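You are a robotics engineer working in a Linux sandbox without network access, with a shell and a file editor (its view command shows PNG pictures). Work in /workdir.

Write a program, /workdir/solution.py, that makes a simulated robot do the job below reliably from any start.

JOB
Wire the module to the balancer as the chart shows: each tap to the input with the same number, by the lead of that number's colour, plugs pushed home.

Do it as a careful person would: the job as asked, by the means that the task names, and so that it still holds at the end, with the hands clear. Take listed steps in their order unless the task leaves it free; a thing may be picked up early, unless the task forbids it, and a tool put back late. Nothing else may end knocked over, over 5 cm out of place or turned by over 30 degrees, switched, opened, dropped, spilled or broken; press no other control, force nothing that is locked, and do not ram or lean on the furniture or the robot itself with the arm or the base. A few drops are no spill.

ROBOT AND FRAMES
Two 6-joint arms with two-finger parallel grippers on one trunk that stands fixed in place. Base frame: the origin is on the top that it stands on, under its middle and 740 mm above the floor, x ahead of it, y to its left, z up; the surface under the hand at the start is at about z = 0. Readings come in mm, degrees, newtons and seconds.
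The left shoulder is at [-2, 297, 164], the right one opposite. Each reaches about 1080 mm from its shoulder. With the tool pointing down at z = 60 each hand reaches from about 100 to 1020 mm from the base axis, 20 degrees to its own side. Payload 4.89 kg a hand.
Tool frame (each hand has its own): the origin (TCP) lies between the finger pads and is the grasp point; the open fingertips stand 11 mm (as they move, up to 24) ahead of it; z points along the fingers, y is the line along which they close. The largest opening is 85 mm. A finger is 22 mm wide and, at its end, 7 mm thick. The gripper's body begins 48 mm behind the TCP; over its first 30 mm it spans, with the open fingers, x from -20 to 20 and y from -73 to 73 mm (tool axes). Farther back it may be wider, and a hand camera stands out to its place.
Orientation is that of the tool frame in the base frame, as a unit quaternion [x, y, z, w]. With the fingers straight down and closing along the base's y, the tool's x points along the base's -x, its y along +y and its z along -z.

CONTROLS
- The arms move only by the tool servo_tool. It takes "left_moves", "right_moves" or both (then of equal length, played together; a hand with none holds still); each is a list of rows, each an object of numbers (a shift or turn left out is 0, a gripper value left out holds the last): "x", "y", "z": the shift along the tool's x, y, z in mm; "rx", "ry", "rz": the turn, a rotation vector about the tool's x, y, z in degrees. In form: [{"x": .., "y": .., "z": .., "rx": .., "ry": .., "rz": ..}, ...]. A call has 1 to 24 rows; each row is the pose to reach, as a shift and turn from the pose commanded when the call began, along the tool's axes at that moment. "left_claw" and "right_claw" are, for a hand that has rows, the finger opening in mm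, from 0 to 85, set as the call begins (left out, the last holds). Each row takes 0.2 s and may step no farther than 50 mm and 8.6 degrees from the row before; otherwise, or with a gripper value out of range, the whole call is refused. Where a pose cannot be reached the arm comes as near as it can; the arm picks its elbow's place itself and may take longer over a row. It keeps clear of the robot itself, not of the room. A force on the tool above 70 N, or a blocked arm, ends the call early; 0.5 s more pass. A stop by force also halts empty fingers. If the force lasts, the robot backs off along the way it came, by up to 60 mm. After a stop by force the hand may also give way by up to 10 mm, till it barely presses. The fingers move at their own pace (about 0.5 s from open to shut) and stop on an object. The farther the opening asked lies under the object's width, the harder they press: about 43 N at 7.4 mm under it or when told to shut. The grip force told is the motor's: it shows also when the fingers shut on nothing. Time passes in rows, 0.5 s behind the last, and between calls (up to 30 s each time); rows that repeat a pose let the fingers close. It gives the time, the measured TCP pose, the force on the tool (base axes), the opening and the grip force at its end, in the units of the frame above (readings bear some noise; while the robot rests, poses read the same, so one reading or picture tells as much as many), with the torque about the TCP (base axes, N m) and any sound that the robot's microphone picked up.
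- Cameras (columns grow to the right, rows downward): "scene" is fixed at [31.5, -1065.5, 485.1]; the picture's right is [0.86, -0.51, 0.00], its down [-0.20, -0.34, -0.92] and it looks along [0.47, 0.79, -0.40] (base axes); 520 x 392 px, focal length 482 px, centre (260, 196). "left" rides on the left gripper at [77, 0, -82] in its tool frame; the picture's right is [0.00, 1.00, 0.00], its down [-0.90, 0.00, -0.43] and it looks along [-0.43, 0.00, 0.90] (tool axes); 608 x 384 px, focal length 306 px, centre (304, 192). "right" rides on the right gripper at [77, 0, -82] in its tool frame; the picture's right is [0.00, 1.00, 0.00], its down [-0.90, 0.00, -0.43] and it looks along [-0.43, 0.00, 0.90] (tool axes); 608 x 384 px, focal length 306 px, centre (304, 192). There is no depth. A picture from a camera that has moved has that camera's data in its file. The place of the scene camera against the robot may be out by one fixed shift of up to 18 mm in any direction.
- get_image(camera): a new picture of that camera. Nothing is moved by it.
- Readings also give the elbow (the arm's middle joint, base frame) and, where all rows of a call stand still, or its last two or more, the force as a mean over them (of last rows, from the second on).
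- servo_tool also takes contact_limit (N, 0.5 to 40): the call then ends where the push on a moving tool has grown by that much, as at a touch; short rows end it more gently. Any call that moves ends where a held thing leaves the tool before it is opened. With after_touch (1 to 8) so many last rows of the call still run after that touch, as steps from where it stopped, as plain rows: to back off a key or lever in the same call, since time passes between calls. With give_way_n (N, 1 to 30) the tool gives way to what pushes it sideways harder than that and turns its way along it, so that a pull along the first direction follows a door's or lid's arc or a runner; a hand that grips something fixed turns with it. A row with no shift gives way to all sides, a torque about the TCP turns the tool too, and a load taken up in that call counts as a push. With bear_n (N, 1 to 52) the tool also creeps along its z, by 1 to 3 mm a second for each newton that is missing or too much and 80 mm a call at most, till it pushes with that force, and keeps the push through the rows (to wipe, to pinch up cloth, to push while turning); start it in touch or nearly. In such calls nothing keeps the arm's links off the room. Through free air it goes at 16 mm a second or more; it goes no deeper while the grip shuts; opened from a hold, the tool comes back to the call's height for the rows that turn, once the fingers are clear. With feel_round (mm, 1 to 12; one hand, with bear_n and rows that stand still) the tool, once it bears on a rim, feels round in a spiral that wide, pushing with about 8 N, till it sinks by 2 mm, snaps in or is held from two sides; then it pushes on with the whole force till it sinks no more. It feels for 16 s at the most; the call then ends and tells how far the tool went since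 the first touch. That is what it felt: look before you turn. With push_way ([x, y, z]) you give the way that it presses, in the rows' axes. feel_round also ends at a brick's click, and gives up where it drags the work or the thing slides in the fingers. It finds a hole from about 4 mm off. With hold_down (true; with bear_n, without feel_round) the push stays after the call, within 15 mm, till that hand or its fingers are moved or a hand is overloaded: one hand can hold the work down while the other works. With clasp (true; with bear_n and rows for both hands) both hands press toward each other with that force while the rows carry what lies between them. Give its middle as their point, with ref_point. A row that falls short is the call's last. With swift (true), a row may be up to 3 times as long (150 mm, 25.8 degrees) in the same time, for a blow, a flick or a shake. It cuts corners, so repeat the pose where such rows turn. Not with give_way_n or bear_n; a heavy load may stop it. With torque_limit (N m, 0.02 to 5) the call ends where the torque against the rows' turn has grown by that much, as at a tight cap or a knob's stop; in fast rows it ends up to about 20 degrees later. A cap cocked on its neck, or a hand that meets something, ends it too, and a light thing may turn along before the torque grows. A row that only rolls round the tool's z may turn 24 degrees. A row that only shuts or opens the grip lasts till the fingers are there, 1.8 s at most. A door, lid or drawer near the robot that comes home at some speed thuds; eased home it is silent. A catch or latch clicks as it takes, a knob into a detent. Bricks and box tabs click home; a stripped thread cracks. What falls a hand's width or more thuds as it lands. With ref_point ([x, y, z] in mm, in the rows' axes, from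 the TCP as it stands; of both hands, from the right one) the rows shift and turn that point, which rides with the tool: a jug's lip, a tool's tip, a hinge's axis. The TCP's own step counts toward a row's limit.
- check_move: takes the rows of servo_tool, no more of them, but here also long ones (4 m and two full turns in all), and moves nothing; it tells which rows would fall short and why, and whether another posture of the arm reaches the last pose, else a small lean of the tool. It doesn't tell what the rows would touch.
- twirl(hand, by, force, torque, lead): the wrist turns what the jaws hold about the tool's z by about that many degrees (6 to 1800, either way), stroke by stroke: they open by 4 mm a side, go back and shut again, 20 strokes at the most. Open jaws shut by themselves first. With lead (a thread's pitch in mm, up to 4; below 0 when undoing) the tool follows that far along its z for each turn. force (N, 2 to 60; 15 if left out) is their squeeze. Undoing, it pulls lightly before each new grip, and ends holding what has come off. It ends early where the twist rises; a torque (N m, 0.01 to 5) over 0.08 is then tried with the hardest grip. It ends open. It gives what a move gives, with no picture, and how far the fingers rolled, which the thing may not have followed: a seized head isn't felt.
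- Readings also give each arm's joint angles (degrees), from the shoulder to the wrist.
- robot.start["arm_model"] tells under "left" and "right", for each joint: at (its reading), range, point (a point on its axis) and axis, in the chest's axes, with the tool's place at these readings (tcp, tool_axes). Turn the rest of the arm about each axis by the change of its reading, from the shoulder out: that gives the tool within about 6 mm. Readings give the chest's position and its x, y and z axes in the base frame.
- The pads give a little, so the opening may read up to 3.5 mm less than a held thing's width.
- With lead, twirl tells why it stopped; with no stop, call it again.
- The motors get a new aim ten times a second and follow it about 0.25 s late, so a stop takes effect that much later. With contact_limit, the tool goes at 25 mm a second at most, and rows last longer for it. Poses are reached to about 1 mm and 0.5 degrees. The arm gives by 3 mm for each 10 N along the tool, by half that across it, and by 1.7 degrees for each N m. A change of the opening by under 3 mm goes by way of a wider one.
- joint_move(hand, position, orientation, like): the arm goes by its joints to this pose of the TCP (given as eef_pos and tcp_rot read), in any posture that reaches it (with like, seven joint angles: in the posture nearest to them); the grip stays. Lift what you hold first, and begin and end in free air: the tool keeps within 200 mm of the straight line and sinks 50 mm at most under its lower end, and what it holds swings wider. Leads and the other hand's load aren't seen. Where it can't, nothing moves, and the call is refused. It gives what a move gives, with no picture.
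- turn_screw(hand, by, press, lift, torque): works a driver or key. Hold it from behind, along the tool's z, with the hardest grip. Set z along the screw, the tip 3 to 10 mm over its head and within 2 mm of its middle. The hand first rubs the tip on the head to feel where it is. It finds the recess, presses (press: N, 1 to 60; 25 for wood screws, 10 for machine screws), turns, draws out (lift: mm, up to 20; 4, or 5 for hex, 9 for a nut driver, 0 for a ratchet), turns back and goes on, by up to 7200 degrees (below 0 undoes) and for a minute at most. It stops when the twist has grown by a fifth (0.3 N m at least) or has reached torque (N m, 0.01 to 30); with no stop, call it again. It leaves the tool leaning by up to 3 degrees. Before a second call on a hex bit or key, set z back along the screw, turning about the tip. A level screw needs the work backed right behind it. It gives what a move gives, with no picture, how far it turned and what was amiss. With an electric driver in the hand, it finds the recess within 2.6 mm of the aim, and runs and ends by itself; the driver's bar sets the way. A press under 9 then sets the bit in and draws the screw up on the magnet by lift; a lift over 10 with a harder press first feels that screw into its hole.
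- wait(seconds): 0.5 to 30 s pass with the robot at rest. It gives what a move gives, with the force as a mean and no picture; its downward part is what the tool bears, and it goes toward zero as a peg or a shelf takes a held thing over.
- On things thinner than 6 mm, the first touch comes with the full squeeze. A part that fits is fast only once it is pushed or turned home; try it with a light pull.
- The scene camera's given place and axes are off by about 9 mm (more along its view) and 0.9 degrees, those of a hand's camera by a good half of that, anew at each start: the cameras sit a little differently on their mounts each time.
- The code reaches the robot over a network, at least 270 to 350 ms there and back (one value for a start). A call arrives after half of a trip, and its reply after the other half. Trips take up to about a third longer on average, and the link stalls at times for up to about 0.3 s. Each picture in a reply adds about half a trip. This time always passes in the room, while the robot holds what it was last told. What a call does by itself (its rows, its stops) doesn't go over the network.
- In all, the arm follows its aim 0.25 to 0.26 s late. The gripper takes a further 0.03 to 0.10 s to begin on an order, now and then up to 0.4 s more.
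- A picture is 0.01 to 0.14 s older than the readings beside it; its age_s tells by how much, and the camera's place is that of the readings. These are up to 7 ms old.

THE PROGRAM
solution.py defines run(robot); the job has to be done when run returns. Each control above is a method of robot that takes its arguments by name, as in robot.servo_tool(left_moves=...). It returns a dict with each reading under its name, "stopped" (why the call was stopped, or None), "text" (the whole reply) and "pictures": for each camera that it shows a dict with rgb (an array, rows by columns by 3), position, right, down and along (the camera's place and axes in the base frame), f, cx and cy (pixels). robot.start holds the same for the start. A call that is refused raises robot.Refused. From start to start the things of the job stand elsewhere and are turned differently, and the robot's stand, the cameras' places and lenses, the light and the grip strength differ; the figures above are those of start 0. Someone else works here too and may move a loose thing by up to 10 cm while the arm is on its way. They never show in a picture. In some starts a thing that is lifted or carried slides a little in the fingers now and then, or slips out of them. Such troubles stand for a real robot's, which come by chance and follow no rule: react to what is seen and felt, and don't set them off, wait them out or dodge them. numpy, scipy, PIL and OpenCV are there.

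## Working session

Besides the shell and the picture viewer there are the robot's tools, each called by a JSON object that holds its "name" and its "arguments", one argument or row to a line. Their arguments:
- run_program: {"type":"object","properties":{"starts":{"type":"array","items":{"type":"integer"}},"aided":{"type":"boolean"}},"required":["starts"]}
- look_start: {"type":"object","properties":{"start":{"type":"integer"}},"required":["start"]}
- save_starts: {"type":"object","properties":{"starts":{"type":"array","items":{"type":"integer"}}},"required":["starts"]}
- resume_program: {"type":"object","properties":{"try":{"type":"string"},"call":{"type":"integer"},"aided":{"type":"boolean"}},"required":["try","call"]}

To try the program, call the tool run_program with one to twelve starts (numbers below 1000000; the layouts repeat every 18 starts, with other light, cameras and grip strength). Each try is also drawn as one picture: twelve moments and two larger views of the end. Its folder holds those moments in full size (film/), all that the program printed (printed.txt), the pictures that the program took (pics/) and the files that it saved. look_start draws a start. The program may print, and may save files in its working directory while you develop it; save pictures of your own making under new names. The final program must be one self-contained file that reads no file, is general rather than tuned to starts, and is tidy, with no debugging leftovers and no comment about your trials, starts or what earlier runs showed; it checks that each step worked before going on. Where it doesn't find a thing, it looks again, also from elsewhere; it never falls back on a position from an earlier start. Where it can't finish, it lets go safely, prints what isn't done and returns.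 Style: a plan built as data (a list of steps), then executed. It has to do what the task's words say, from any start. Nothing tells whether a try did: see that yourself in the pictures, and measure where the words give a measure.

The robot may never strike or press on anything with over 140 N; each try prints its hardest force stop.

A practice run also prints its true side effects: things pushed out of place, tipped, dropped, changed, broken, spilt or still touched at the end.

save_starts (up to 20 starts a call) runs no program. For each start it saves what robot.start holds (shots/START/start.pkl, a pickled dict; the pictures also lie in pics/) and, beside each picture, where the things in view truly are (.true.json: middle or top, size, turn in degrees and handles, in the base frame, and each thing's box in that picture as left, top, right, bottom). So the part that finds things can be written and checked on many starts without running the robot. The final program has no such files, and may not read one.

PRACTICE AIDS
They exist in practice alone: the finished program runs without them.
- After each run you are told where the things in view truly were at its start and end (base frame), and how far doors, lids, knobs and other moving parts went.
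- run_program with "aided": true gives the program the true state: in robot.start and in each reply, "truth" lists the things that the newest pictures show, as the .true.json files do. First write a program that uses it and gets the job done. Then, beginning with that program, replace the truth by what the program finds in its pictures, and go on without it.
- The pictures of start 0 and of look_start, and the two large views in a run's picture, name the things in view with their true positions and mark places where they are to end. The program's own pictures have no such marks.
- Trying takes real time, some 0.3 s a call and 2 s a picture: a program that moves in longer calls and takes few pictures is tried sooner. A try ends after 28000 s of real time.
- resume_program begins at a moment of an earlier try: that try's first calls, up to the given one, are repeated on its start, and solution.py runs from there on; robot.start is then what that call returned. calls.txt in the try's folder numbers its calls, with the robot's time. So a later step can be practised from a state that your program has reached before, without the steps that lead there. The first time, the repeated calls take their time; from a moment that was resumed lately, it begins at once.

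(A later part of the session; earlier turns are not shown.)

```bash
cd /workdir; wc -l src/*.py hooks.py solution.py; ls runs | tail -20
```

```text
   232 src/p1_body.py
   202 src/p2_rig.py
   174 src/p3_view.py
   107 src/p4_paint.py
   236 src/p5_bench.py
   184 src/p6_plug.py
   138 src/p7_grasp.py
   268 src/p8_hands.py
   177 src/p9_job.py
    68 hooks.py
  1786 solution.py
  3572 total
009_start3
009_start4
009_start5
009_start6
009_start7
009_start8
009_start9
010_start0
010_start12
010_start14
010_start15
010_start16
010_start17
010_start3
010_start4
010_start5
010_start7
011_start0
011_start4
012_start4
```

```bash
cd /workdir; cat src/p1_body.py src/p2_rig.py
```

```text
"""Wire the module to the balancer: eight leads, sixteen right-angle banana plugs.

A plug that stands is taken from above.  A plug that lies is taken by its pin and passed
in the air to the other hand, which then holds it pin-down.  A plug that cannot be taken
either way is first moved to a free place.  Lengths are in mm, poses are 4 x 4 matrices.
"""
import contextlib
import functools
import itertools
from collections import namedtuple

import cv2
import numpy as np
from scipy import ndimage
from scipy.optimize import least_squares, linear_sum_assignment
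from scipy.spatial.transform import Rotation

HANDS = ("left", "right")
OTHER = {"left": "right", "right": "left"}
SIDE = {"left": 1.0, "right": -1.0}
UP = np.array([0.0, 0.0, 1.0])
DOWN = np.diag([-1.0, 1.0, -1.0])


class Trouble(Exception):
    """A step did not work out; the caller looks again and tries another way."""


# ---------------------------------------------------------------- poses

def pose(position=(0, 0, 0), axes=np.eye(3)):
    T = np.eye(4)
    T[:3, :3], T[:3, 3] = axes, position
    return T


def turn(axis, degrees):
    return Rotation.from_rotvec(unit(axis) * degrees, degrees=True).as_matrix()


def unit(v):
    v = np.asarray(v, float)
    return v / (np.linalg.norm(v, axis=-1, keepdims=True) + 1e-12)


def frame(z, x):
    """Axes with the given z, and x as near to the given one as it can be."""
    z = unit(z)
    x = unit(x - z * np.dot(x, z))
    return np.column_stack([x, np.cross(z, x), z])


def inverse(T):
    return pose(-T[:3, :3].T @ T[:3, 3], T[:3, :3].T)


def carry(T, points):
    return np.asarray(points) @ T[:3, :3].T + T[:3, 3]


def shifted(T, by):
    return pose(T[:3, 3] + by, T[:3, :3])


def backed(T, by):
    return shifted(T, -by * T[:3, 2])


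def angle_between(A, B):
    return np.degrees(np.arccos(np.clip((np.sum(A[:3, :3] * B[:3, :3]) - 1) / 2, -1, 1)))


def distance(a, b):
    return float(np.linalg.norm(np.subtract(a, b)))


def dots(a, b):
    return np.sum(a * b, axis=-1)


class Box:
    """A solid box: the pose of its middle, its size, and the paints that parts of it could be taken for."""

    def __init__(self, T, size, paints=()):
        self.T, self.half, self.paints = T, np.asarray(size, float) / 2, paints

    def gap(self, points):
        """Signed distance of the points from the box."""
        return box_gap(np.abs((points - self.T[:3, 3]) @ self.T[:3, :3]) - self.half)

    def corners(self):
        return carry(self.T, np.array(list(itertools.product((-1, 1), repeat=3))) * self.half)

    def hit(self, eye, rays, swell=0.0):
        """How many ray lengths from the eye each ray meets the box (infinite if never), and on which face."""
        start, rays = (eye - self.T[:3, 3]) @ self.T[:3, :3], rays @ self.T[:3, :3] + 1e-9
        middle, spread = -start / rays, (self.half + swell) / np.abs(rays)
        enter, leave = (middle - spread).max(axis=-1), (middle + spread).min(axis=-1)
        return np.where((enter < leave) & (enter > 0), enter, np.inf), (middle - spread).argmax(axis=-1)


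def box_gap(beyond):
    """Signed distance from a box, given how far a point is beyond its faces along each axis."""
    return np.linalg.norm(np.maximum(beyond, 0), axis=-1) + np.minimum(beyond.max(axis=-1), 0)


# ---------------------------------------------------------------- the robot's body

SHOULDER = np.array([60.0, -420.0, 164.0])
UPPER_ARM, FOREARM, WRIST_ASIDE, WRIST_OUT, TOOL_LENGTH = 425.0, 392.0, 134.0, 100.0, 242.0
JOINT_LOW = np.array([-165, -90, 12, -60, 14, -172])
JOINT_HIGH = np.array([165, 105, 158, 265, 166, 172])
LINK_RADII = np.array([80, 68, 64, 50, 48, 48, 48, 50, 62, 62, 44, 42, 42, 42, 44, 44, 44, 44, 44, 42, 42])
FOOT_BALLS = 2


def solve_arm(hand, poses):
    """Joint angles, whether they are within the arm's limits, and the middles of balls that cover its links."""
    poses = np.asarray(poses).reshape(-1, 4, 4)
    mirror = np.array([1.0, -SIDE[hand], 1.0])
    x, z, p = (poses[:, :3, k] * mirror for k in (0, 2, 3))
    wrist = p - TOOL_LENGTH * z - SHOULDER
    radius = np.hypot(wrist[:, 0], wrist[:, 1])
    q1 = np.arctan2(wrist[:, 1], wrist[:, 0]) - np.arcsin(np.minimum(WRIST_ASIDE / radius, 1))
    out = np.column_stack([np.cos(q1), np.sin(q1), 0 * q1])
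    aside = np.cross(UP, out)
    n = unit(np.cross(z, aside))
    end = wrist - WRIST_OUT * n - WRIST_ASIDE * aside
    far, high = dots(end, out), end[:, 2]
    bend = (far ** 2 + high ** 2 - UPPER_ARM ** 2 - FOREARM ** 2) / (2 * UPPER_ARM * FOREARM)
    q3 = np.arccos(np.clip(bend, -1, 1))
    q2 = np.arctan2(far, high) - np.arctan2(FOREARM * np.sin(q3), UPPER_ARM + FOREARM * np.cos(q3))
    q4 = q2 + q3 + np.arctan2(n[:, 2], dots(n, out))
    q5 = np.arccos(np.clip(dots(z, aside), -1, 1))
    q6 = np.arctan2(dots(np.cross(-n, x), z), dots(-n, x))
    q = np.degrees(np.column_stack([q1, q2, q3, q4, q5, q6]))
    ok = (radius > WRIST_ASIDE + 25) & np.all((q > JOINT_LOW) & (q < JOINT_HIGH), axis=1)
    elbow = UPPER_ARM * (np.sin(q2)[:, None] * out + np.cos(q2)[:, None] * UP)
    balls = [0 * out - 110 * UP, 0 * out]
    balls += [138 * aside + t * elbow for t in np.linspace(0, 1, 7)]
    balls += [elbow + t * (end - elbow) for t in np.linspace(0, 1, 6)]
    balls += [end - 20 * aside, end + 70 * aside, wrist - 115 * n, wrist - 15 * z, wrist + 40 * z, wrist + 85 * z]
    return q, ok, (np.stack(balls, axis=1) + SHOULDER) * mirror


def fingertip(opening):
    """How far the fingertips stand ahead of the TCP."""
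    return 23.8 - 57.0 + np.sqrt(57.0 ** 2 - max(opening / 2 - 5, 0) ** 2)


def hand_balls(opening):
    """Balls that cover the hand, as rows of x, y, z, radius in the tool frame; the fingers come first."""
    h, tip = opening / 2, fingertip(opening)
    balls = []
    for s in (-1, 1):
        balls += [(x, s * (h + 3.2), tip - z, 3.2) for x in (-8, 0, 8) for z in (3.2, 12, 24)]
        balls += [(x, s * (h + 9), tip - z, 4.2) for x in (-4, 4) for z in (10, 22, 34)]
    for s in (-1, 1):
        balls += [(x, s * (h + y), tip - z, 10) for x in (-5, 5) for y, z in ((8, 46), (23, 51))]
        balls += [(0, s * (h / 2 + 38), -50, 15), (0, s * (h / 4 + 52), -72, 15), (0, s * (h / 2 + 10), -52, 20)]
    balls += [(0, -22, -82, 24), (0, 22, -82, 24), (0, 0, -128, 42), (-42, 0, -94, 20), (-42, 0, -114, 20),
              (81, 0, -101, 23), (53, 0, -116, 10)]
    return np.array(balls, float)


FINGER_BALLS = 30


def finger_blocks(opening):
    """Middles and sizes of the blocks that make up the finger on the tool's +y side."""
    h, tip = opening / 2, fingertip(opening)
    spans = np.array([[[-11, h, tip - 38], [11, h + 6.5, tip]], [[-8, h, tip - 42], [8, h + 13, tip - 6]],
                      [[-15, h, tip - 62], [15, h + 33, tip - 42]], [[-20, -20, -150], [20, 70, tip - 62]]])
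    return zip(spans.mean(axis=1), spans[:, 1] - spans[:, 0])


def hand_gap(points, opening):
    """Distance of points (tool frame) from the fingers and their linkage."""
    folded = np.concatenate([np.abs(points[..., :2]), points[..., 2:]], axis=-1)
    return np.min([box_gap(np.abs(folded - middle) - size / 2) for middle, size in finger_blocks(opening)], axis=0)


Posture = namedtuple("Posture", "joints ok links hand radii")


def posture(hand, poses, opening):
    poses = np.asarray(poses).reshape(-1, 4, 4)
    joints, ok, links = solve_arm(hand, poses)
    balls = hand_balls(opening)
    placed = balls[:, :3] @ poses[:, :3, :3].transpose(0, 2, 1) + poses[:, None, :3, 3]
    return Posture(joints, ok, links, placed, balls[:, 3])


def ball_gap(a, radii_a, b, radii_b):
    """For each pose, the least distance between two sets of balls."""
    squares = dots(a, a)[:, :, None] + dots(b, b)[:, None, :] - 2 * a @ b.transpose(0, 2, 1)
    return (np.sqrt(np.maximum(squares, 0)) - radii_a[:, None] - radii_b).min(axis=(1, 2))


MAST = np.array([[10, 0, 35, 70], [-50, 0, 90, 60]] + [[-80 - 22 * k, 0, 160 + 70 * k, 45] for k in range(10)], float)


def self_gap(a):
    """How far the hand and wrist are from their own arm and from the mast, beyond what they must keep."""
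    ends = np.concatenate([a.hand[:, 3::6], a.hand[:, -7:], a.links[:, -6:]], axis=1)
    radii = np.concatenate([a.radii[3::6], a.radii[-7:], LINK_RADII[-6:]])
    own = ball_gap(ends, radii, a.links[:, :7], LINK_RADII[:7]) - 22
    forearm = ball_gap(a.hand[:, -7:], a.radii[-7:], a.links[:, 9:14], LINK_RADII[9:14]) - 12
    body = np.concatenate([ends, a.links[:, FOOT_BALLS:-6]], axis=1)
    mast = ball_gap(body, np.concatenate([radii, LINK_RADII[FOOT_BALLS:-6]]), MAST[None, :, :3], MAST[:, 3]) - 15
    return np.minimum(np.minimum(own, forearm), mast)


def arms_gap(a, b):
    """How far two arms are from each other, beyond what they must keep; fingers may meet."""
    n = FINGER_BALLS
    return np.min([ball_gap(a.links, LINK_RADII, b.links, LINK_RADII) - 30,
                   ball_gap(a.links, LINK_RADII, b.hand[:, ::2], b.radii[::2]) - 25,
                   ball_gap(a.hand[:, ::2], a.radii[::2], b.links, LINK_RADII) - 25,
                   ball_gap(a.hand[:, n:], a.radii[n:], b.hand, b.radii) - 6,
                   ball_gap(a.hand[:, :n], a.radii[:n], b.hand[:, n:], b.radii[n:]) - 6], axis=0)


def room_gap(a, solids, margin):
    """How far an arm is from the bench and the solids, beyond the margin (links keep more)."""
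    links, radii = a.links[:, FOOT_BALLS + 1:], LINK_RADII[FOOT_BALLS + 1:] + 15
    middles = np.concatenate([a.hand, links], axis=1)
    radii = np.concatenate([a.radii + margin, radii])
    gap = (middles[..., 2] - radii).min(axis=1)
    for solid in solids:
        gap = np.minimum(gap, (solid.gap(middles) - radii).min(axis=1))
    return gap


# ---------------------------------------------------------------- moving

STEP_MM, STEP_DEGREES = 46.0, 8.3
SWIFT_MM, SWIFT_DEGREES = 75.0, 17.0
LEASH = 335.0
PARKING = {hand: [pose([x, SIDE[hand] * y, z], DOWN) for x, y, z in
                  ((400, 370, 380), (400, 520, 380), (430, 220, 400), (330, 660, 380), (130, 760, 380), (560, 640, 420))]
           for hand in HANDS}


def between(hand, A, B, step=STEP_MM, degrees=STEP_DEGREES, round_base=False):
    """Poses from A (left out) to B: the place on a line or round the arm's base, the last joint turning evenly."""
    rolls = solve_arm(hand, [A, B])[0][:, 5]
    base = SHOULDER * [1, -SIDE[hand], 0]
    ends = np.array([A[:3, 3], B[:3, 3]]) - base
    polar = np.column_stack([np.hypot(ends[:, 0], ends[:, 1]), np.arctan2(ends[:, 1], ends[:, 0]), ends[:, 2]])
    count = int(max(distance(*ends) / step, angle_between(A, B) / degrees)) + 1
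    while True:
        t = np.linspace(0, 1, count + 1)[:, None]
        if round_base:
            r, a, z = (polar[0] + t * (polar[1] - polar[0])).T
            places = np.column_stack([r * np.cos(a), r * np.sin(a), z]) + base
        else:
            places = A[:3, 3] + t * (B[:3, 3] - A[:3, 3])
        z = unit(A[:3, 2] + t * (B[:3, 2] - A[:3, 2]))
        swing = np.cross(A[:3, 2], z)
        swing = unit(swing) * np.arccos(np.clip(z @ A[:3, 2], -1, 1))[:, None]
        path = np.tile(np.eye(4), (count + 1, 1, 1))
        path[:, :3, :3], path[:, :3, 3] = Rotation.from_rotvec(swing).as_matrix() @ A[:3, :3], places
        missing = rolls[1] - np.degrees(np.unwrap(np.radians(solve_arm(hand, path)[0][:, 5])))[-1]
        roll = Rotation.from_rotvec(UP * t * missing * -SIDE[hand], degrees=True).as_matrix()
        path[:, :3, :3] = path[:, :3, :3] @ roll
        worst = max(max(distance(a[:3, 3], b[:3, 3]) / step, angle_between(a, b) / degrees)
                    for a, b in zip(path, path[1:]))
        if worst <= 1 or count > 200:
            return list(path[1:])
        count = max(count + 1, int(count * worst))


class Rig:
    """The two arms: their readings, and moves that keep clear of the room and of each other."""

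    def __init__(self, robot):
        self.robot = robot
        self.solids, self.loose, self.mat, self.holding = [], [], {}, set()
        self.at, self.opening, self.force = {}, {}, {}
        self.heard, self.stopped = [], None
        self.mount = {hand: (np.eye(4), np.zeros(3)) for hand in HANDS}
        self.read(robot.start)
        self.aim = dict(self.at)

    def read(self, reply):
        for hand in HANDS:
            axes = Rotation.from_quat(reply[hand + "_tcp_rot"]).as_matrix()
            self.at[hand] = pose(reply[hand + "_eef_pos"] + self.mount[hand][1], axes)
            self.opening[hand] = reply[hand + "_grip_width"]
            self.force[hand] = np.array(reply[hand + "_wrist_force"])

    def adopt(self, mounts):
        """Take over each camera's place on its hand and each arm's shift against the bench."""
        for hand in HANDS:
            change = mounts[hand][1] - self.mount[hand][1]
            self.at[hand], self.aim[hand] = shifted(self.at[hand], change), shifted(self.aim[hand], change)
        self.mount = mounts

    def times_heard(self, sound):
        return sum(line.count(sound) for line in self.heard)

    def picture(self, hand):
        return View(hand, self.robot.get_image(camera=hand)["pictures"][hand], self)

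    def play(self, paths, claws=None, **options):
        """Run the hands along their lists of poses.  True if they came to the ends."""
        count = max(len(path) for path in paths.values())
        paths = {hand: list(path) + [path[-1]] * (count - len(path)) for hand, path in paths.items()}
        arguments = {hand + "_claw": float(opening) for hand, opening in (claws or {}).items()}
        first = 0
        while first < count:
            last = first + 1
            while last < min(count, first + 24) and all(
                    angle_between(self.aim[hand], path[last]) < 165 for hand, path in paths.items()):
                last += 1
            for hand, path in paths.items():
                arguments[hand + "_moves"] = [self.row(inverse(self.aim[hand]) @ T) for T in path[first:last]]
            try:
                reply = self.robot.servo_tool(**arguments, **options)
            except self.robot.Refused as refusal:
                raise Trouble(f"a move was refused: {refusal}")
            self.read(reply)
            self.heard += [line for line in reply["text"].splitlines() if line.startswith("heard")]
            self.stopped = reply["stopped"]
            arrived = self.stopped is None
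            for hand, path in paths.items():
                at, goal = self.at[hand], path[last - 1]
                off = max(distance(at[:3, 3], goal[:3, 3]) - 0.5 * np.linalg.norm(self.force[hand]), 3 * angle_between(at, goal))
                arrived &= off < 14
                if self.stopped and angle_between(self.aim[hand], goal) < 1 and angle_between(at, goal) < 2:
                    self.aim[hand] = pose(at[:3, 3], goal[:3, :3])
                else:
                    self.aim[hand] = at if self.stopped or off > 4 or "bear_n" in options else goal
            if not arrived:
                return False
            arguments, first = {}, last
        return True

    @staticmethod
    def row(T):
        values = np.concatenate([T[:3, 3], Rotation.from_matrix(T[:3, :3]).as_rotvec(degrees=True)])
        return dict(zip(("x", "y", "z", "rx", "ry", "rz"), map(float, values)))

    def line(self, hand, goal, step=STEP_MM, **options):
        return self.play({hand: between(hand, self.aim[hand], goal, step)}, **options)

    def settle(self, hand, goal, tolerance, limit):
        """Go to the goal and nudge the hand till its readings agree.  False if it touched something."""
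        if not self.line(hand, goal, contact_limit=limit):
            return False
        for _ in range(5):
            error = carry(goal, [0, 0, 35]) - carry(self.at[hand], [0, 0, 35])
            if np.linalg.norm(error - 0.6 * goal[:3, 2] * (error @ goal[:3, 2])) < tolerance:
                break
            if not self.line(hand, shifted(self.aim[hand], 0.65 * error), contact_limit=limit):
                return False
        return True

    def claw(self, hand, opening):
        self.play({hand: [self.aim[hand]]}, {hand: opening})
        return self.opening[hand]

    def gap(self, hand, poses, opening=None, margin=8.0, other=None):
        """For each pose, how much room the arm has to spare; below zero it must not go there."""
        own = posture(hand, poses, self.opening[hand] if opening is None else opening)
        gap = np.minimum(room_gap(own, self.solids, margin), self_gap(own))
        if other is not None:
            gap = np.minimum(gap, arms_gap(own, other))
        return np.where(own.ok, gap, -99.0)

    def headroom(self, hand, poses, opening):
        """For each pose, how far the hand is above the space where loose leads and plugs may be."""
        own = posture(hand, poses, opening)
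        return np.min([(space.gap(own.hand) - own.radii).min(axis=1) for space in self.loose], axis=0)

    def standing(self, hand):
        return posture(hand, self.aim[hand], self.opening[hand])

    def route(self, hand, goal, opening, steps, clearance=0.0, anchor=None):
        """A clear path to the goal that keeps above the loose leads, and within a lead's length of the anchor."""
        start, other = self.aim[hand], self.standing(OTHER[hand])
        widest = max(opening, self.opening[hand])
        tightest = self.gap(hand, [start, goal], widest, other=other).min()
        allowed = min(0.0, tightest - 1.0) if tightest > -12 else 0.0
        ends = []
        for T in (start, goal):
            raised = [shifted(T, UP * by) for by in range(0, 260, 10)]
            ends.append(raised[np.argmax(self.headroom(hand, raised, widest) > clearance + 2)])
        top = max(T[2, 3] for T in ends)
        ways = [ends] + [[shifted(T, UP * (top + rise - T[2, 3])) for T in ends] for rise in (0, 30, 70, 130, 220)]
        if anchor is None:
            ways += [[backed(ends[0], 70), T, backed(ends[1], 70)] for T in PARKING[hand][:3]]
            ways += [[ends[0], T, ends[1]] for T in PARKING[hand][:3]]
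        for way, round_base in itertools.product(ways, (False, True)):
            over = [T for a, b in zip(way, way[1:]) for T in between(hand, a, b, 20, 10, round_base)]
            whole = np.array(between(hand, start, way[0], 20, 10) + over + between(hand, way[-1], goal, 20, 10))
            if anchor is not None:
                spans = np.linalg.norm(whole[:, :3, 3] - anchor, axis=1)
                if spans.max() > max(LEASH, spans[0] + 15):
                    continue
            if (self.headroom(hand, over, widest).min() > clearance - 6
                    and self.gap(hand, whole, widest, other=other).min() >= allowed):
                stops = [start] + way + [goal]
                legs = [(a, b) for a, b in zip(stops, stops[1:]) if np.abs(a - b).max() > 1e-6] or [(start, goal)]
                return [T for a, b in legs for T in between(hand, a, b, *steps, round_base)]
        return None

    def find_way(self, hand, goal, opening, *terms):
        """A route to the goal; the other hand, if it is in the way and empty, is parked first."""
        path = self.route(hand, goal, opening, *terms)
        if path is None and OTHER[hand] not in self.holding and self.gap(hand, goal, opening, -2)[0] > 0:
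            self.park(OTHER[hand], between(hand, self.aim[hand], goal, 80, 30))
            path = self.route(hand, goal, opening, *terms)
        if path is None:
            raise Trouble(f"the {hand} hand finds no clear way")
        return path

    def travel(self, hand, goal, claw=None):
        """Take an empty hand to the goal."""
        path = self.find_way(hand, goal, self.opening[hand] if claw is None else claw, (SWIFT_MM, SWIFT_DEGREES))
        if not self.play({hand: path + path[-1:]}, None if claw is None else {hand: claw}, swift=True):
            raise Trouble(f"the {hand} hand did not get there ({self.stopped})")

    def park(self, hand, wanted):
        """Take an empty hand well away from the poses that are wanted for the other one."""
        other, places = posture(OTHER[hand], wanted, 85), [self.aim[hand]] + PARKING[hand]
        merit = np.array([min(arms_gap(posture(hand, T, 85), other).min(), 140)
                          - 0.05 * distance(T[:3, 3], self.aim[hand][:3, 3]) for T in places])
        for k in itertools.takewhile(lambda k: k > 0, np.argsort(-merit)):
            path = self.route(hand, places[k], self.opening[hand], (SWIFT_MM, SWIFT_DEGREES))
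            if path is not None:
                self.play({hand: path + path[-1:]}, swift=True)
                return
```

```bash
cd /workdir; cat src/p3_view.py src/p4_paint.py
```

```text
# ---------------------------------------------------------------- pictures

MAT_PAINT = np.array([0.80, 1.0, 1.155])
CAMERA_IN_TOOL = pose([77, 0, -82], frame([-0.43, 0, 0.90], np.array([0.0, 1.0, 0.0])))


class View:
    """A picture of a hand camera, with the camera's pose as told and as corrected."""

    def __init__(self, hand, picture, rig):
        self.hand, self.rgb, self.f = hand, np.asarray(picture["rgb"]), picture["f"]
        self.middle = np.array([picture["cx"], picture["cy"]]) - 0.5
        axes = np.column_stack([picture["right"], picture["down"], picture["along"]])
        self.told = pose(picture["position"], Rotation.from_matrix(axes).as_matrix())
        self.tools = {h: (rig.at[h], rig.opening[h]) for h in HANDS}
        self.mat = rig.mat.get(hand, np.median(self.rgb[:240:4, ::4], axis=(0, 1)))
        self.correct(*rig.mount[hand])

    def correct(self, mount, shift):
        self.T = self.told @ mount
        self.move(shift)

    def move(self, by):
        self.T = shifted(self.T, by)
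        self.eye = self.T[:3, 3]

    def depth(self, points):
        return (points - self.eye) @ self.T[:3, 2]

    def project(self, points):
        local = (points - self.eye) @ self.T[:3, :3]
        return local[..., :2] / np.maximum(local[..., 2:], 1.0) * self.f + self.middle

    def rays(self, pixels):
        flat = (np.asarray(pixels) - self.middle) / self.f
        return unit(np.concatenate([flat, np.ones_like(flat[..., :1])], axis=-1) @ self.T[:3, :3].T)

    def on_level(self, pixels, z):
        rays = self.rays(pixels)
        return self.eye + rays * (z - self.eye[2]) / np.minimum(rays[..., 2:], -1e-3)

    @staticmethod
    def sample(image, pixels):
        columns, rows = (np.clip(pixels[..., k] + 0.5, 0, image.shape[1 - k] - 1).astype(np.intp) for k in (0, 1))
        return image[rows, columns]

    def sees(self, points, slack=2.0):
        """Which points are in the picture and not behind anything known."""
        pixels, depth = self.project(points), self.depth(points)
        return self.inside(pixels) & (depth > 20) & (depth < self.sample(self.known_depth, pixels) + slack)

    def inside(self, pixels, border=0):
        size = np.array(self.rgb.shape[1::-1])
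        return np.all((pixels >= border) & (pixels <= size - 1 - border), axis=-1)


def looking(eye, lean=0.0, yaw=0.0):
    """The tool pose that puts the camera at the eye; at lean 0 the camera looks straight down."""
    axes = turn(UP, yaw) @ turn([0, 1, 0], 25.5 - lean) @ DOWN
    return pose(eye - axes @ CAMERA_IN_TOOL[:3, 3], axes)


# ---------------------------------------------------------------- sockets

PITCH, RING = 31.0, 14.0
SOCKET_TOP = {"module": 100.0, "balancer": 55.0}


def socket_places(row, top):
    """The eight sockets of a row (x, y, yaw); number 1 is at the left end."""
    along = np.array([-np.sin(row[2]), np.cos(row[2]), 0])
    return np.array([row[0], row[1], top]) + np.outer(3.5 - np.arange(8), along) * PITCH


def find_rings(view):
    """Middles and diameters, in pixels, of the gold rings in a picture."""
    image = (view.rgb * (MAT_PAINT / view.mat)).astype(np.float32)
    gold = cv2.GaussianBlur(image[..., 0] - 0.7 * image[..., 2], (0, 0), 0.6)
    mask = (cv2.morphologyEx(gold, cv2.MORPH_TOPHAT, np.ones((55, 55), np.uint8)) > 0.3).astype(np.uint8)
    rings = []
    for contour in cv2.findContours(mask, cv2.RETR_EXTERNAL, cv2.CHAIN_APPROX_NONE)[0]:
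        left, top, width, height = cv2.boundingRect(contour)
        if not 14 <= len(contour) <= 190 or not view.inside(np.array([[left, top], [left + width, top + height]]), 5).all():
            continue
        _, (short, long), _ = cv2.fitEllipse(contour)
        if not short > 0.5 * long or abs(cv2.contourArea(contour) / (np.pi * short * long / 4) - 1) > 0.08:
            continue
        window = np.s_[top - 4:top + height + 4, left - 4:left + width + 4]
        fill = cv2.drawContours(np.zeros_like(mask[window]), [contour - [left - 4, top - 4]], -1, 1, -1)
        near, far = (cv2.dilate(fill, np.ones((k, k), np.uint8)) for k in (5, 7))
        ground, level = np.median(gold[window][far > near]), np.median(gold[window][(fill & mask[window]) > 0])
        weight = np.clip(((gold[window] - ground) / max(level - ground, 0.1) - 0.2) / 0.6, 0, 1) * near
        weight[cv2.erode(fill, np.ones((3, 3), np.uint8)) > 0] = 1
        m = cv2.moments(weight.astype(np.float32))
        middle = np.array([m["m10"], m["m01"]]) / m["m00"]
        red = image[window][..., 0]
        if view.sample(red, middle) < 0.9 * np.percentile(red[fill > 0], 75):
            rings.append((*(middle + [left - 4, top - 4]), np.sqrt(4 * m["m00"] / np.pi)))
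    return np.array(rings).reshape(-1, 3)


def rings_on_level(view, top):
    """Where the rings of a picture lie if they are at this height; only those whose size fits."""
    rings = find_rings(view)
    places = view.on_level(rings[:, :2], top)
    slant = np.abs(view.rays(rings[:, :2])[:, 2]) * np.linalg.norm(places - view.eye, axis=1) / view.depth(places)
    size = rings[:, 2] * view.depth(places) / view.f / np.sqrt(slant)
    keep = np.abs(size / RING - 1) < 0.25
    return rings[keep, :2], places[keep]


def find_row(views, name, tolerance=6.0):
    """The row of eight sockets of the module or the balancer as (x, y, yaw), or None unless both ends are seen."""
    top = SOCKET_TOP[name]
    spots = []
    for view in views:
        pixels, places = rings_on_level(view, top)
        beside = view.project(places + [0, PITCH / 2, 0])
        keep = view.inside(beside)
        colour = (view.sample(view.rgb, beside[keep]) + 1.0) / view.mat
        teal = colour[:, 0] / colour[:, 1] < 1.12
        spots += list(places[keep][teal == (name == "balancer"), :2])
    spots, best = np.array(spots), (5.0, None)
    for a, b in itertools.permutations(spots, 2):
        length = distance(a, b)
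        if abs(length / (7 * PITCH) - 1) < 0.05 and a[1] - b[1] > 0.6 * length:
            row = np.append((a + b) / 2, np.arctan2(b[0] - a[0], a[1] - b[1]))
            between_ends = a + np.outer(np.arange(8) / 7, b - a)
            misses = np.linalg.norm(between_ends[:, None] - spots, axis=2).min(axis=1)
            score = np.maximum(1 - (misses / tolerance) ** 2, 0).sum()
            if score > best[0]:
                best = (score, row)
    return best[1]


def small_pose(values):
    return pose(values[:3], Rotation.from_rotvec(values[3:6], degrees=True).as_matrix())


def calibrate(views, rows):
    """Fit the camera mounts, the arms' shifts and both rows to the rings seen.  Gives them and the misfit in pixels."""
    values = np.concatenate([np.zeros(15)] + [rows[name] for name in SOCKET_TOP])
    doubt = np.array([6, 6, 8, 0.7, 0.7, 0.7] * 2 + [2, 2, 2]) * 4
    rings = [find_rings(view)[:, :2] for view in views]

    def unpack(values):
        mounts = {hand: (small_pose(values[6 * k:]), values[12:15] * SIDE[hand]) for k, hand in enumerate(HANDS)}
        return mounts, dict(zip(SOCKET_TOP, values[15:].reshape(2, 3)))

    def expected(values):
        mounts, rows = unpack(values)
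        places = np.vstack([socket_places(row, SOCKET_TOP[name]) for name, row in rows.items()])
        for view in views:
            view.correct(*mounts[view.hand])
        return [view.project(places) for view in views], [view.f / view.depth(places) for view in views]

    for reach in (14.0, 6.0, 2.0):
        pairs = []
        for seen, pixels, scale in zip(rings, *expected(values)):
            apart = np.linalg.norm(seen[:, None] - pixels, axis=2) / scale
            near = apart.min(axis=1) < reach
            pairs.append((seen[near], apart.argmin(axis=1)[near]))

        def misfit(values):
            errors = [(pixels[index] - seen).ravel() for (seen, index), pixels in zip(pairs, expected(values)[0])]
            return np.concatenate(errors + [values[:15] / doubt])

        fit = least_squares(misfit, values, loss="soft_l1", f_scale=0.4, x_scale="jac", ftol=1e-4)
        values = fit.x
    expected(values)
    counts = [sum(len(seen) for view, (seen, _) in zip(views, pairs) if view.hand == hand) for hand in HANDS]
    return (*unpack(values), np.sqrt(np.mean(fit.fun[:-15] ** 2)) if min(counts) >= 24 else np.inf)


# ---------------------------------------------------------------- colours

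PAINTS = {"black": (0.32, 0.32, 0.34), "brown": (0.80, 0.50, 0.34), "red": (1.36, 0.28, 0.28),
          "orange": (1.80, 0.90, 0.36), "yellow": (1.82, 1.54, 0.38), "green": (0.36, 1.00, 0.55),
          "blue": (0.36, 0.62, 1.27), "white": (1.62, 1.62, 1.62), "gold": (1.36, 1.10, 0.48)}
PAINT_INDEX = {name: k for k, name in enumerate(PAINTS)}
COLOURS = tuple(PAINTS)[:8]
BACKDROP = len(PAINTS)


def paint_table(mat):
    """For a camera that shows the mat in this colour: how likely each paint is to show as each RGB value."""
    random, count = np.random.default_rng(0), 60000
    tables = []
    for paint in PAINTS.values():
        shade, gloss = random.triangular(0.3, 0.85, 1.7, (count, 1)), random.exponential(0.13, (count, 1))
        cover = np.minimum(random.uniform(0.5, 2.5, (count, 1)), 1)
        blend = cover * (np.multiply(paint, shade) + gloss) + (1 - cover) * MAT_PAINT * random.normal(0.95, 0.15, (count, 1))
        rgb = blend * mat / MAT_PAINT * random.normal(1, 0.025, (count, 3))
        cells = np.ravel_multi_index(np.clip(rgb, 0, 255).astype(int).T >> 2, (64,) * 3)
        counts = np.bincount(cells, minlength=64 ** 3).reshape((64,) * 3).astype(np.float32)
        tables.append(ndimage.gaussian_filter(counts, 1.0).ravel() / (count * 64))
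    return np.minimum(np.stack(tables, axis=1), 6e-5)


def paint_likelihoods(table, rgb):
    cells = (rgb >> 2).astype(np.int32)
    return table[(cells[..., 0] * 64 + cells[..., 1]) * 64 + cells[..., 2]]


def surface_likelihood(rgb, usual, seen, reach, evenness):
    """How likely a plain surface is to show as each pixel, whether lit like its surroundings or in shadow."""
    along = rgb @ unit(usual).astype(np.float32)
    spread = 2.2 + 0.009 * along
    off = np.maximum(dots(rgb, rgb) - along ** 2, 0) / spread ** 2
    length = np.linalg.norm(usual) + 1
    plain = (seen & (off < 12) & (along > 0.5 * length)).astype(np.float32)
    local = (cv2.blur(along * plain, (reach, reach)) + 0.02 * length) / (cv2.blur(plain, (reach, reach)) + 0.02)
    light = along / local
    share = np.exp(-0.5 * ((light - 1) / evenness) ** 2) / (2.5 * evenness) + np.clip(4 * light - 1.5, 0, 1) * (light < 1)
    return (1 + off / 8) ** -5 / (2 * np.pi * spread ** 2) * share / local


def robot_solids(view):
    """Boxes for the parts of the robot that the camera may see."""
    solids = []
    for hand, (T, opening) in view.tools.items():
        blocks = list(finger_blocks(opening))[:3 if hand == view.hand else 4]
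        blocks += [(middle * [1, -1, 1], size) for middle, size in blocks]
        solids += [Box(T @ pose(middle), size, ("black",)) for middle, size in blocks]
        links = zip(solve_arm(hand, T)[2][0], LINK_RADII)
        solids += [Box(pose(middle), [1.7 * radius] * 3, COLOURS) for middle, radius in links
                   if distance(middle, view.eye) > 2.5 * radius]
        if hand != view.hand:
            solids.append(Box(T @ pose([25, 0, -105]), [160, 60, 50], ("black", "white")))
    return solids


def render(view, solids):
    """At half size: each pixel's depth, and the face seen there as 3 * solid + axis, or -1 for the mat."""
    rows, columns = np.array(view.rgb.shape[:2]) // 2
    pixels = np.dstack(np.meshgrid(np.arange(columns), np.arange(rows))) * 2 + 0.5
    rays = view.rays(pixels)
    rays /= (rays @ view.T[:3, 2])[..., None]
    depth, faces = np.full((rows, columns), np.inf, np.float32), np.full((rows, columns), -1, np.int16)
    for k, solid in enumerate(solids):
        corners = solid.corners()
        if view.depth(corners).max() > 1:
            low, high = (np.clip(f(view.project(corners), axis=0) / 2 + pad, 0, [columns, rows]).astype(int)
                         for f, pad in ((np.min, -4), (np.max, 5)))
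            window = np.s_[low[1]:high[1], low[0]:high[0]]
            reach, axis = solid.hit(view.eye, rays[window], 0.7)
            nearer = reach < depth[window]
            depth[window][nearer], faces[window][nearer] = reach[nearer], 3 * k + axis[nearer]
    return depth, faces


def interpret(view, solids, table):
    """Give the view its depth of known things and, for each pixel, the shares of the paints and of the backdrop."""
    solids = list(solids) + robot_solids(view)
    depth, faces = (cv2.resize(image, view.rgb.shape[1::-1], interpolation=cv2.INTER_NEAREST)
                    for image in render(view, solids))
    rgb = cv2.GaussianBlur(view.rgb, (0, 0), 0.6)
    paints = paint_likelihoods(table, rgb)
    rgb = rgb.astype(np.float32)
    on_mat = faces < 0
    mat = np.median(rgb[on_mat][::7], axis=0) if on_mat.mean() > 0.3 else view.mat
    backdrop = surface_likelihood(rgb, mat, on_mat, 61, 0.14)
    for face, window in enumerate(ndimage.find_objects(faces + 1)):
        if window is not None:
            seen = faces[window] == face
            reach = int(np.clip(36 * view.f / np.median(depth[window][seen]), 9, 99)) | 1
            plain = surface_likelihood(rgb[window], np.median(rgb[window][seen], axis=0), seen, reach, 0.055)
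            alike = paints[window][..., [PAINT_INDEX[name] for name in solids[face // 3].paints]].sum(axis=2)
            backdrop[window][seen] = (0.3 * backdrop[window] + 0.8 * alike + plain)[seen]
    shares = np.dstack([paints, backdrop])
    view.shares = (255 * shares / (shares.sum(axis=2, keepdims=True) + 2e-8)).astype(np.uint8)
    view.known_depth = depth


def evidence(view, paint):
    """For each pixel, from 1 if it shows this paint to -1 if it shows the backdrop; near 0 where it cannot be told."""
    own, backdrop = (view.shares[..., k] / np.float32(255) for k in (PAINT_INDEX[paint], BACKDROP))
    value = own - backdrop - 0.3 * (1 - own - backdrop)
    return np.where(np.isfinite(view.known_depth) & (own > 0.03), np.maximum(value, np.float32(-0.1)), value)
```

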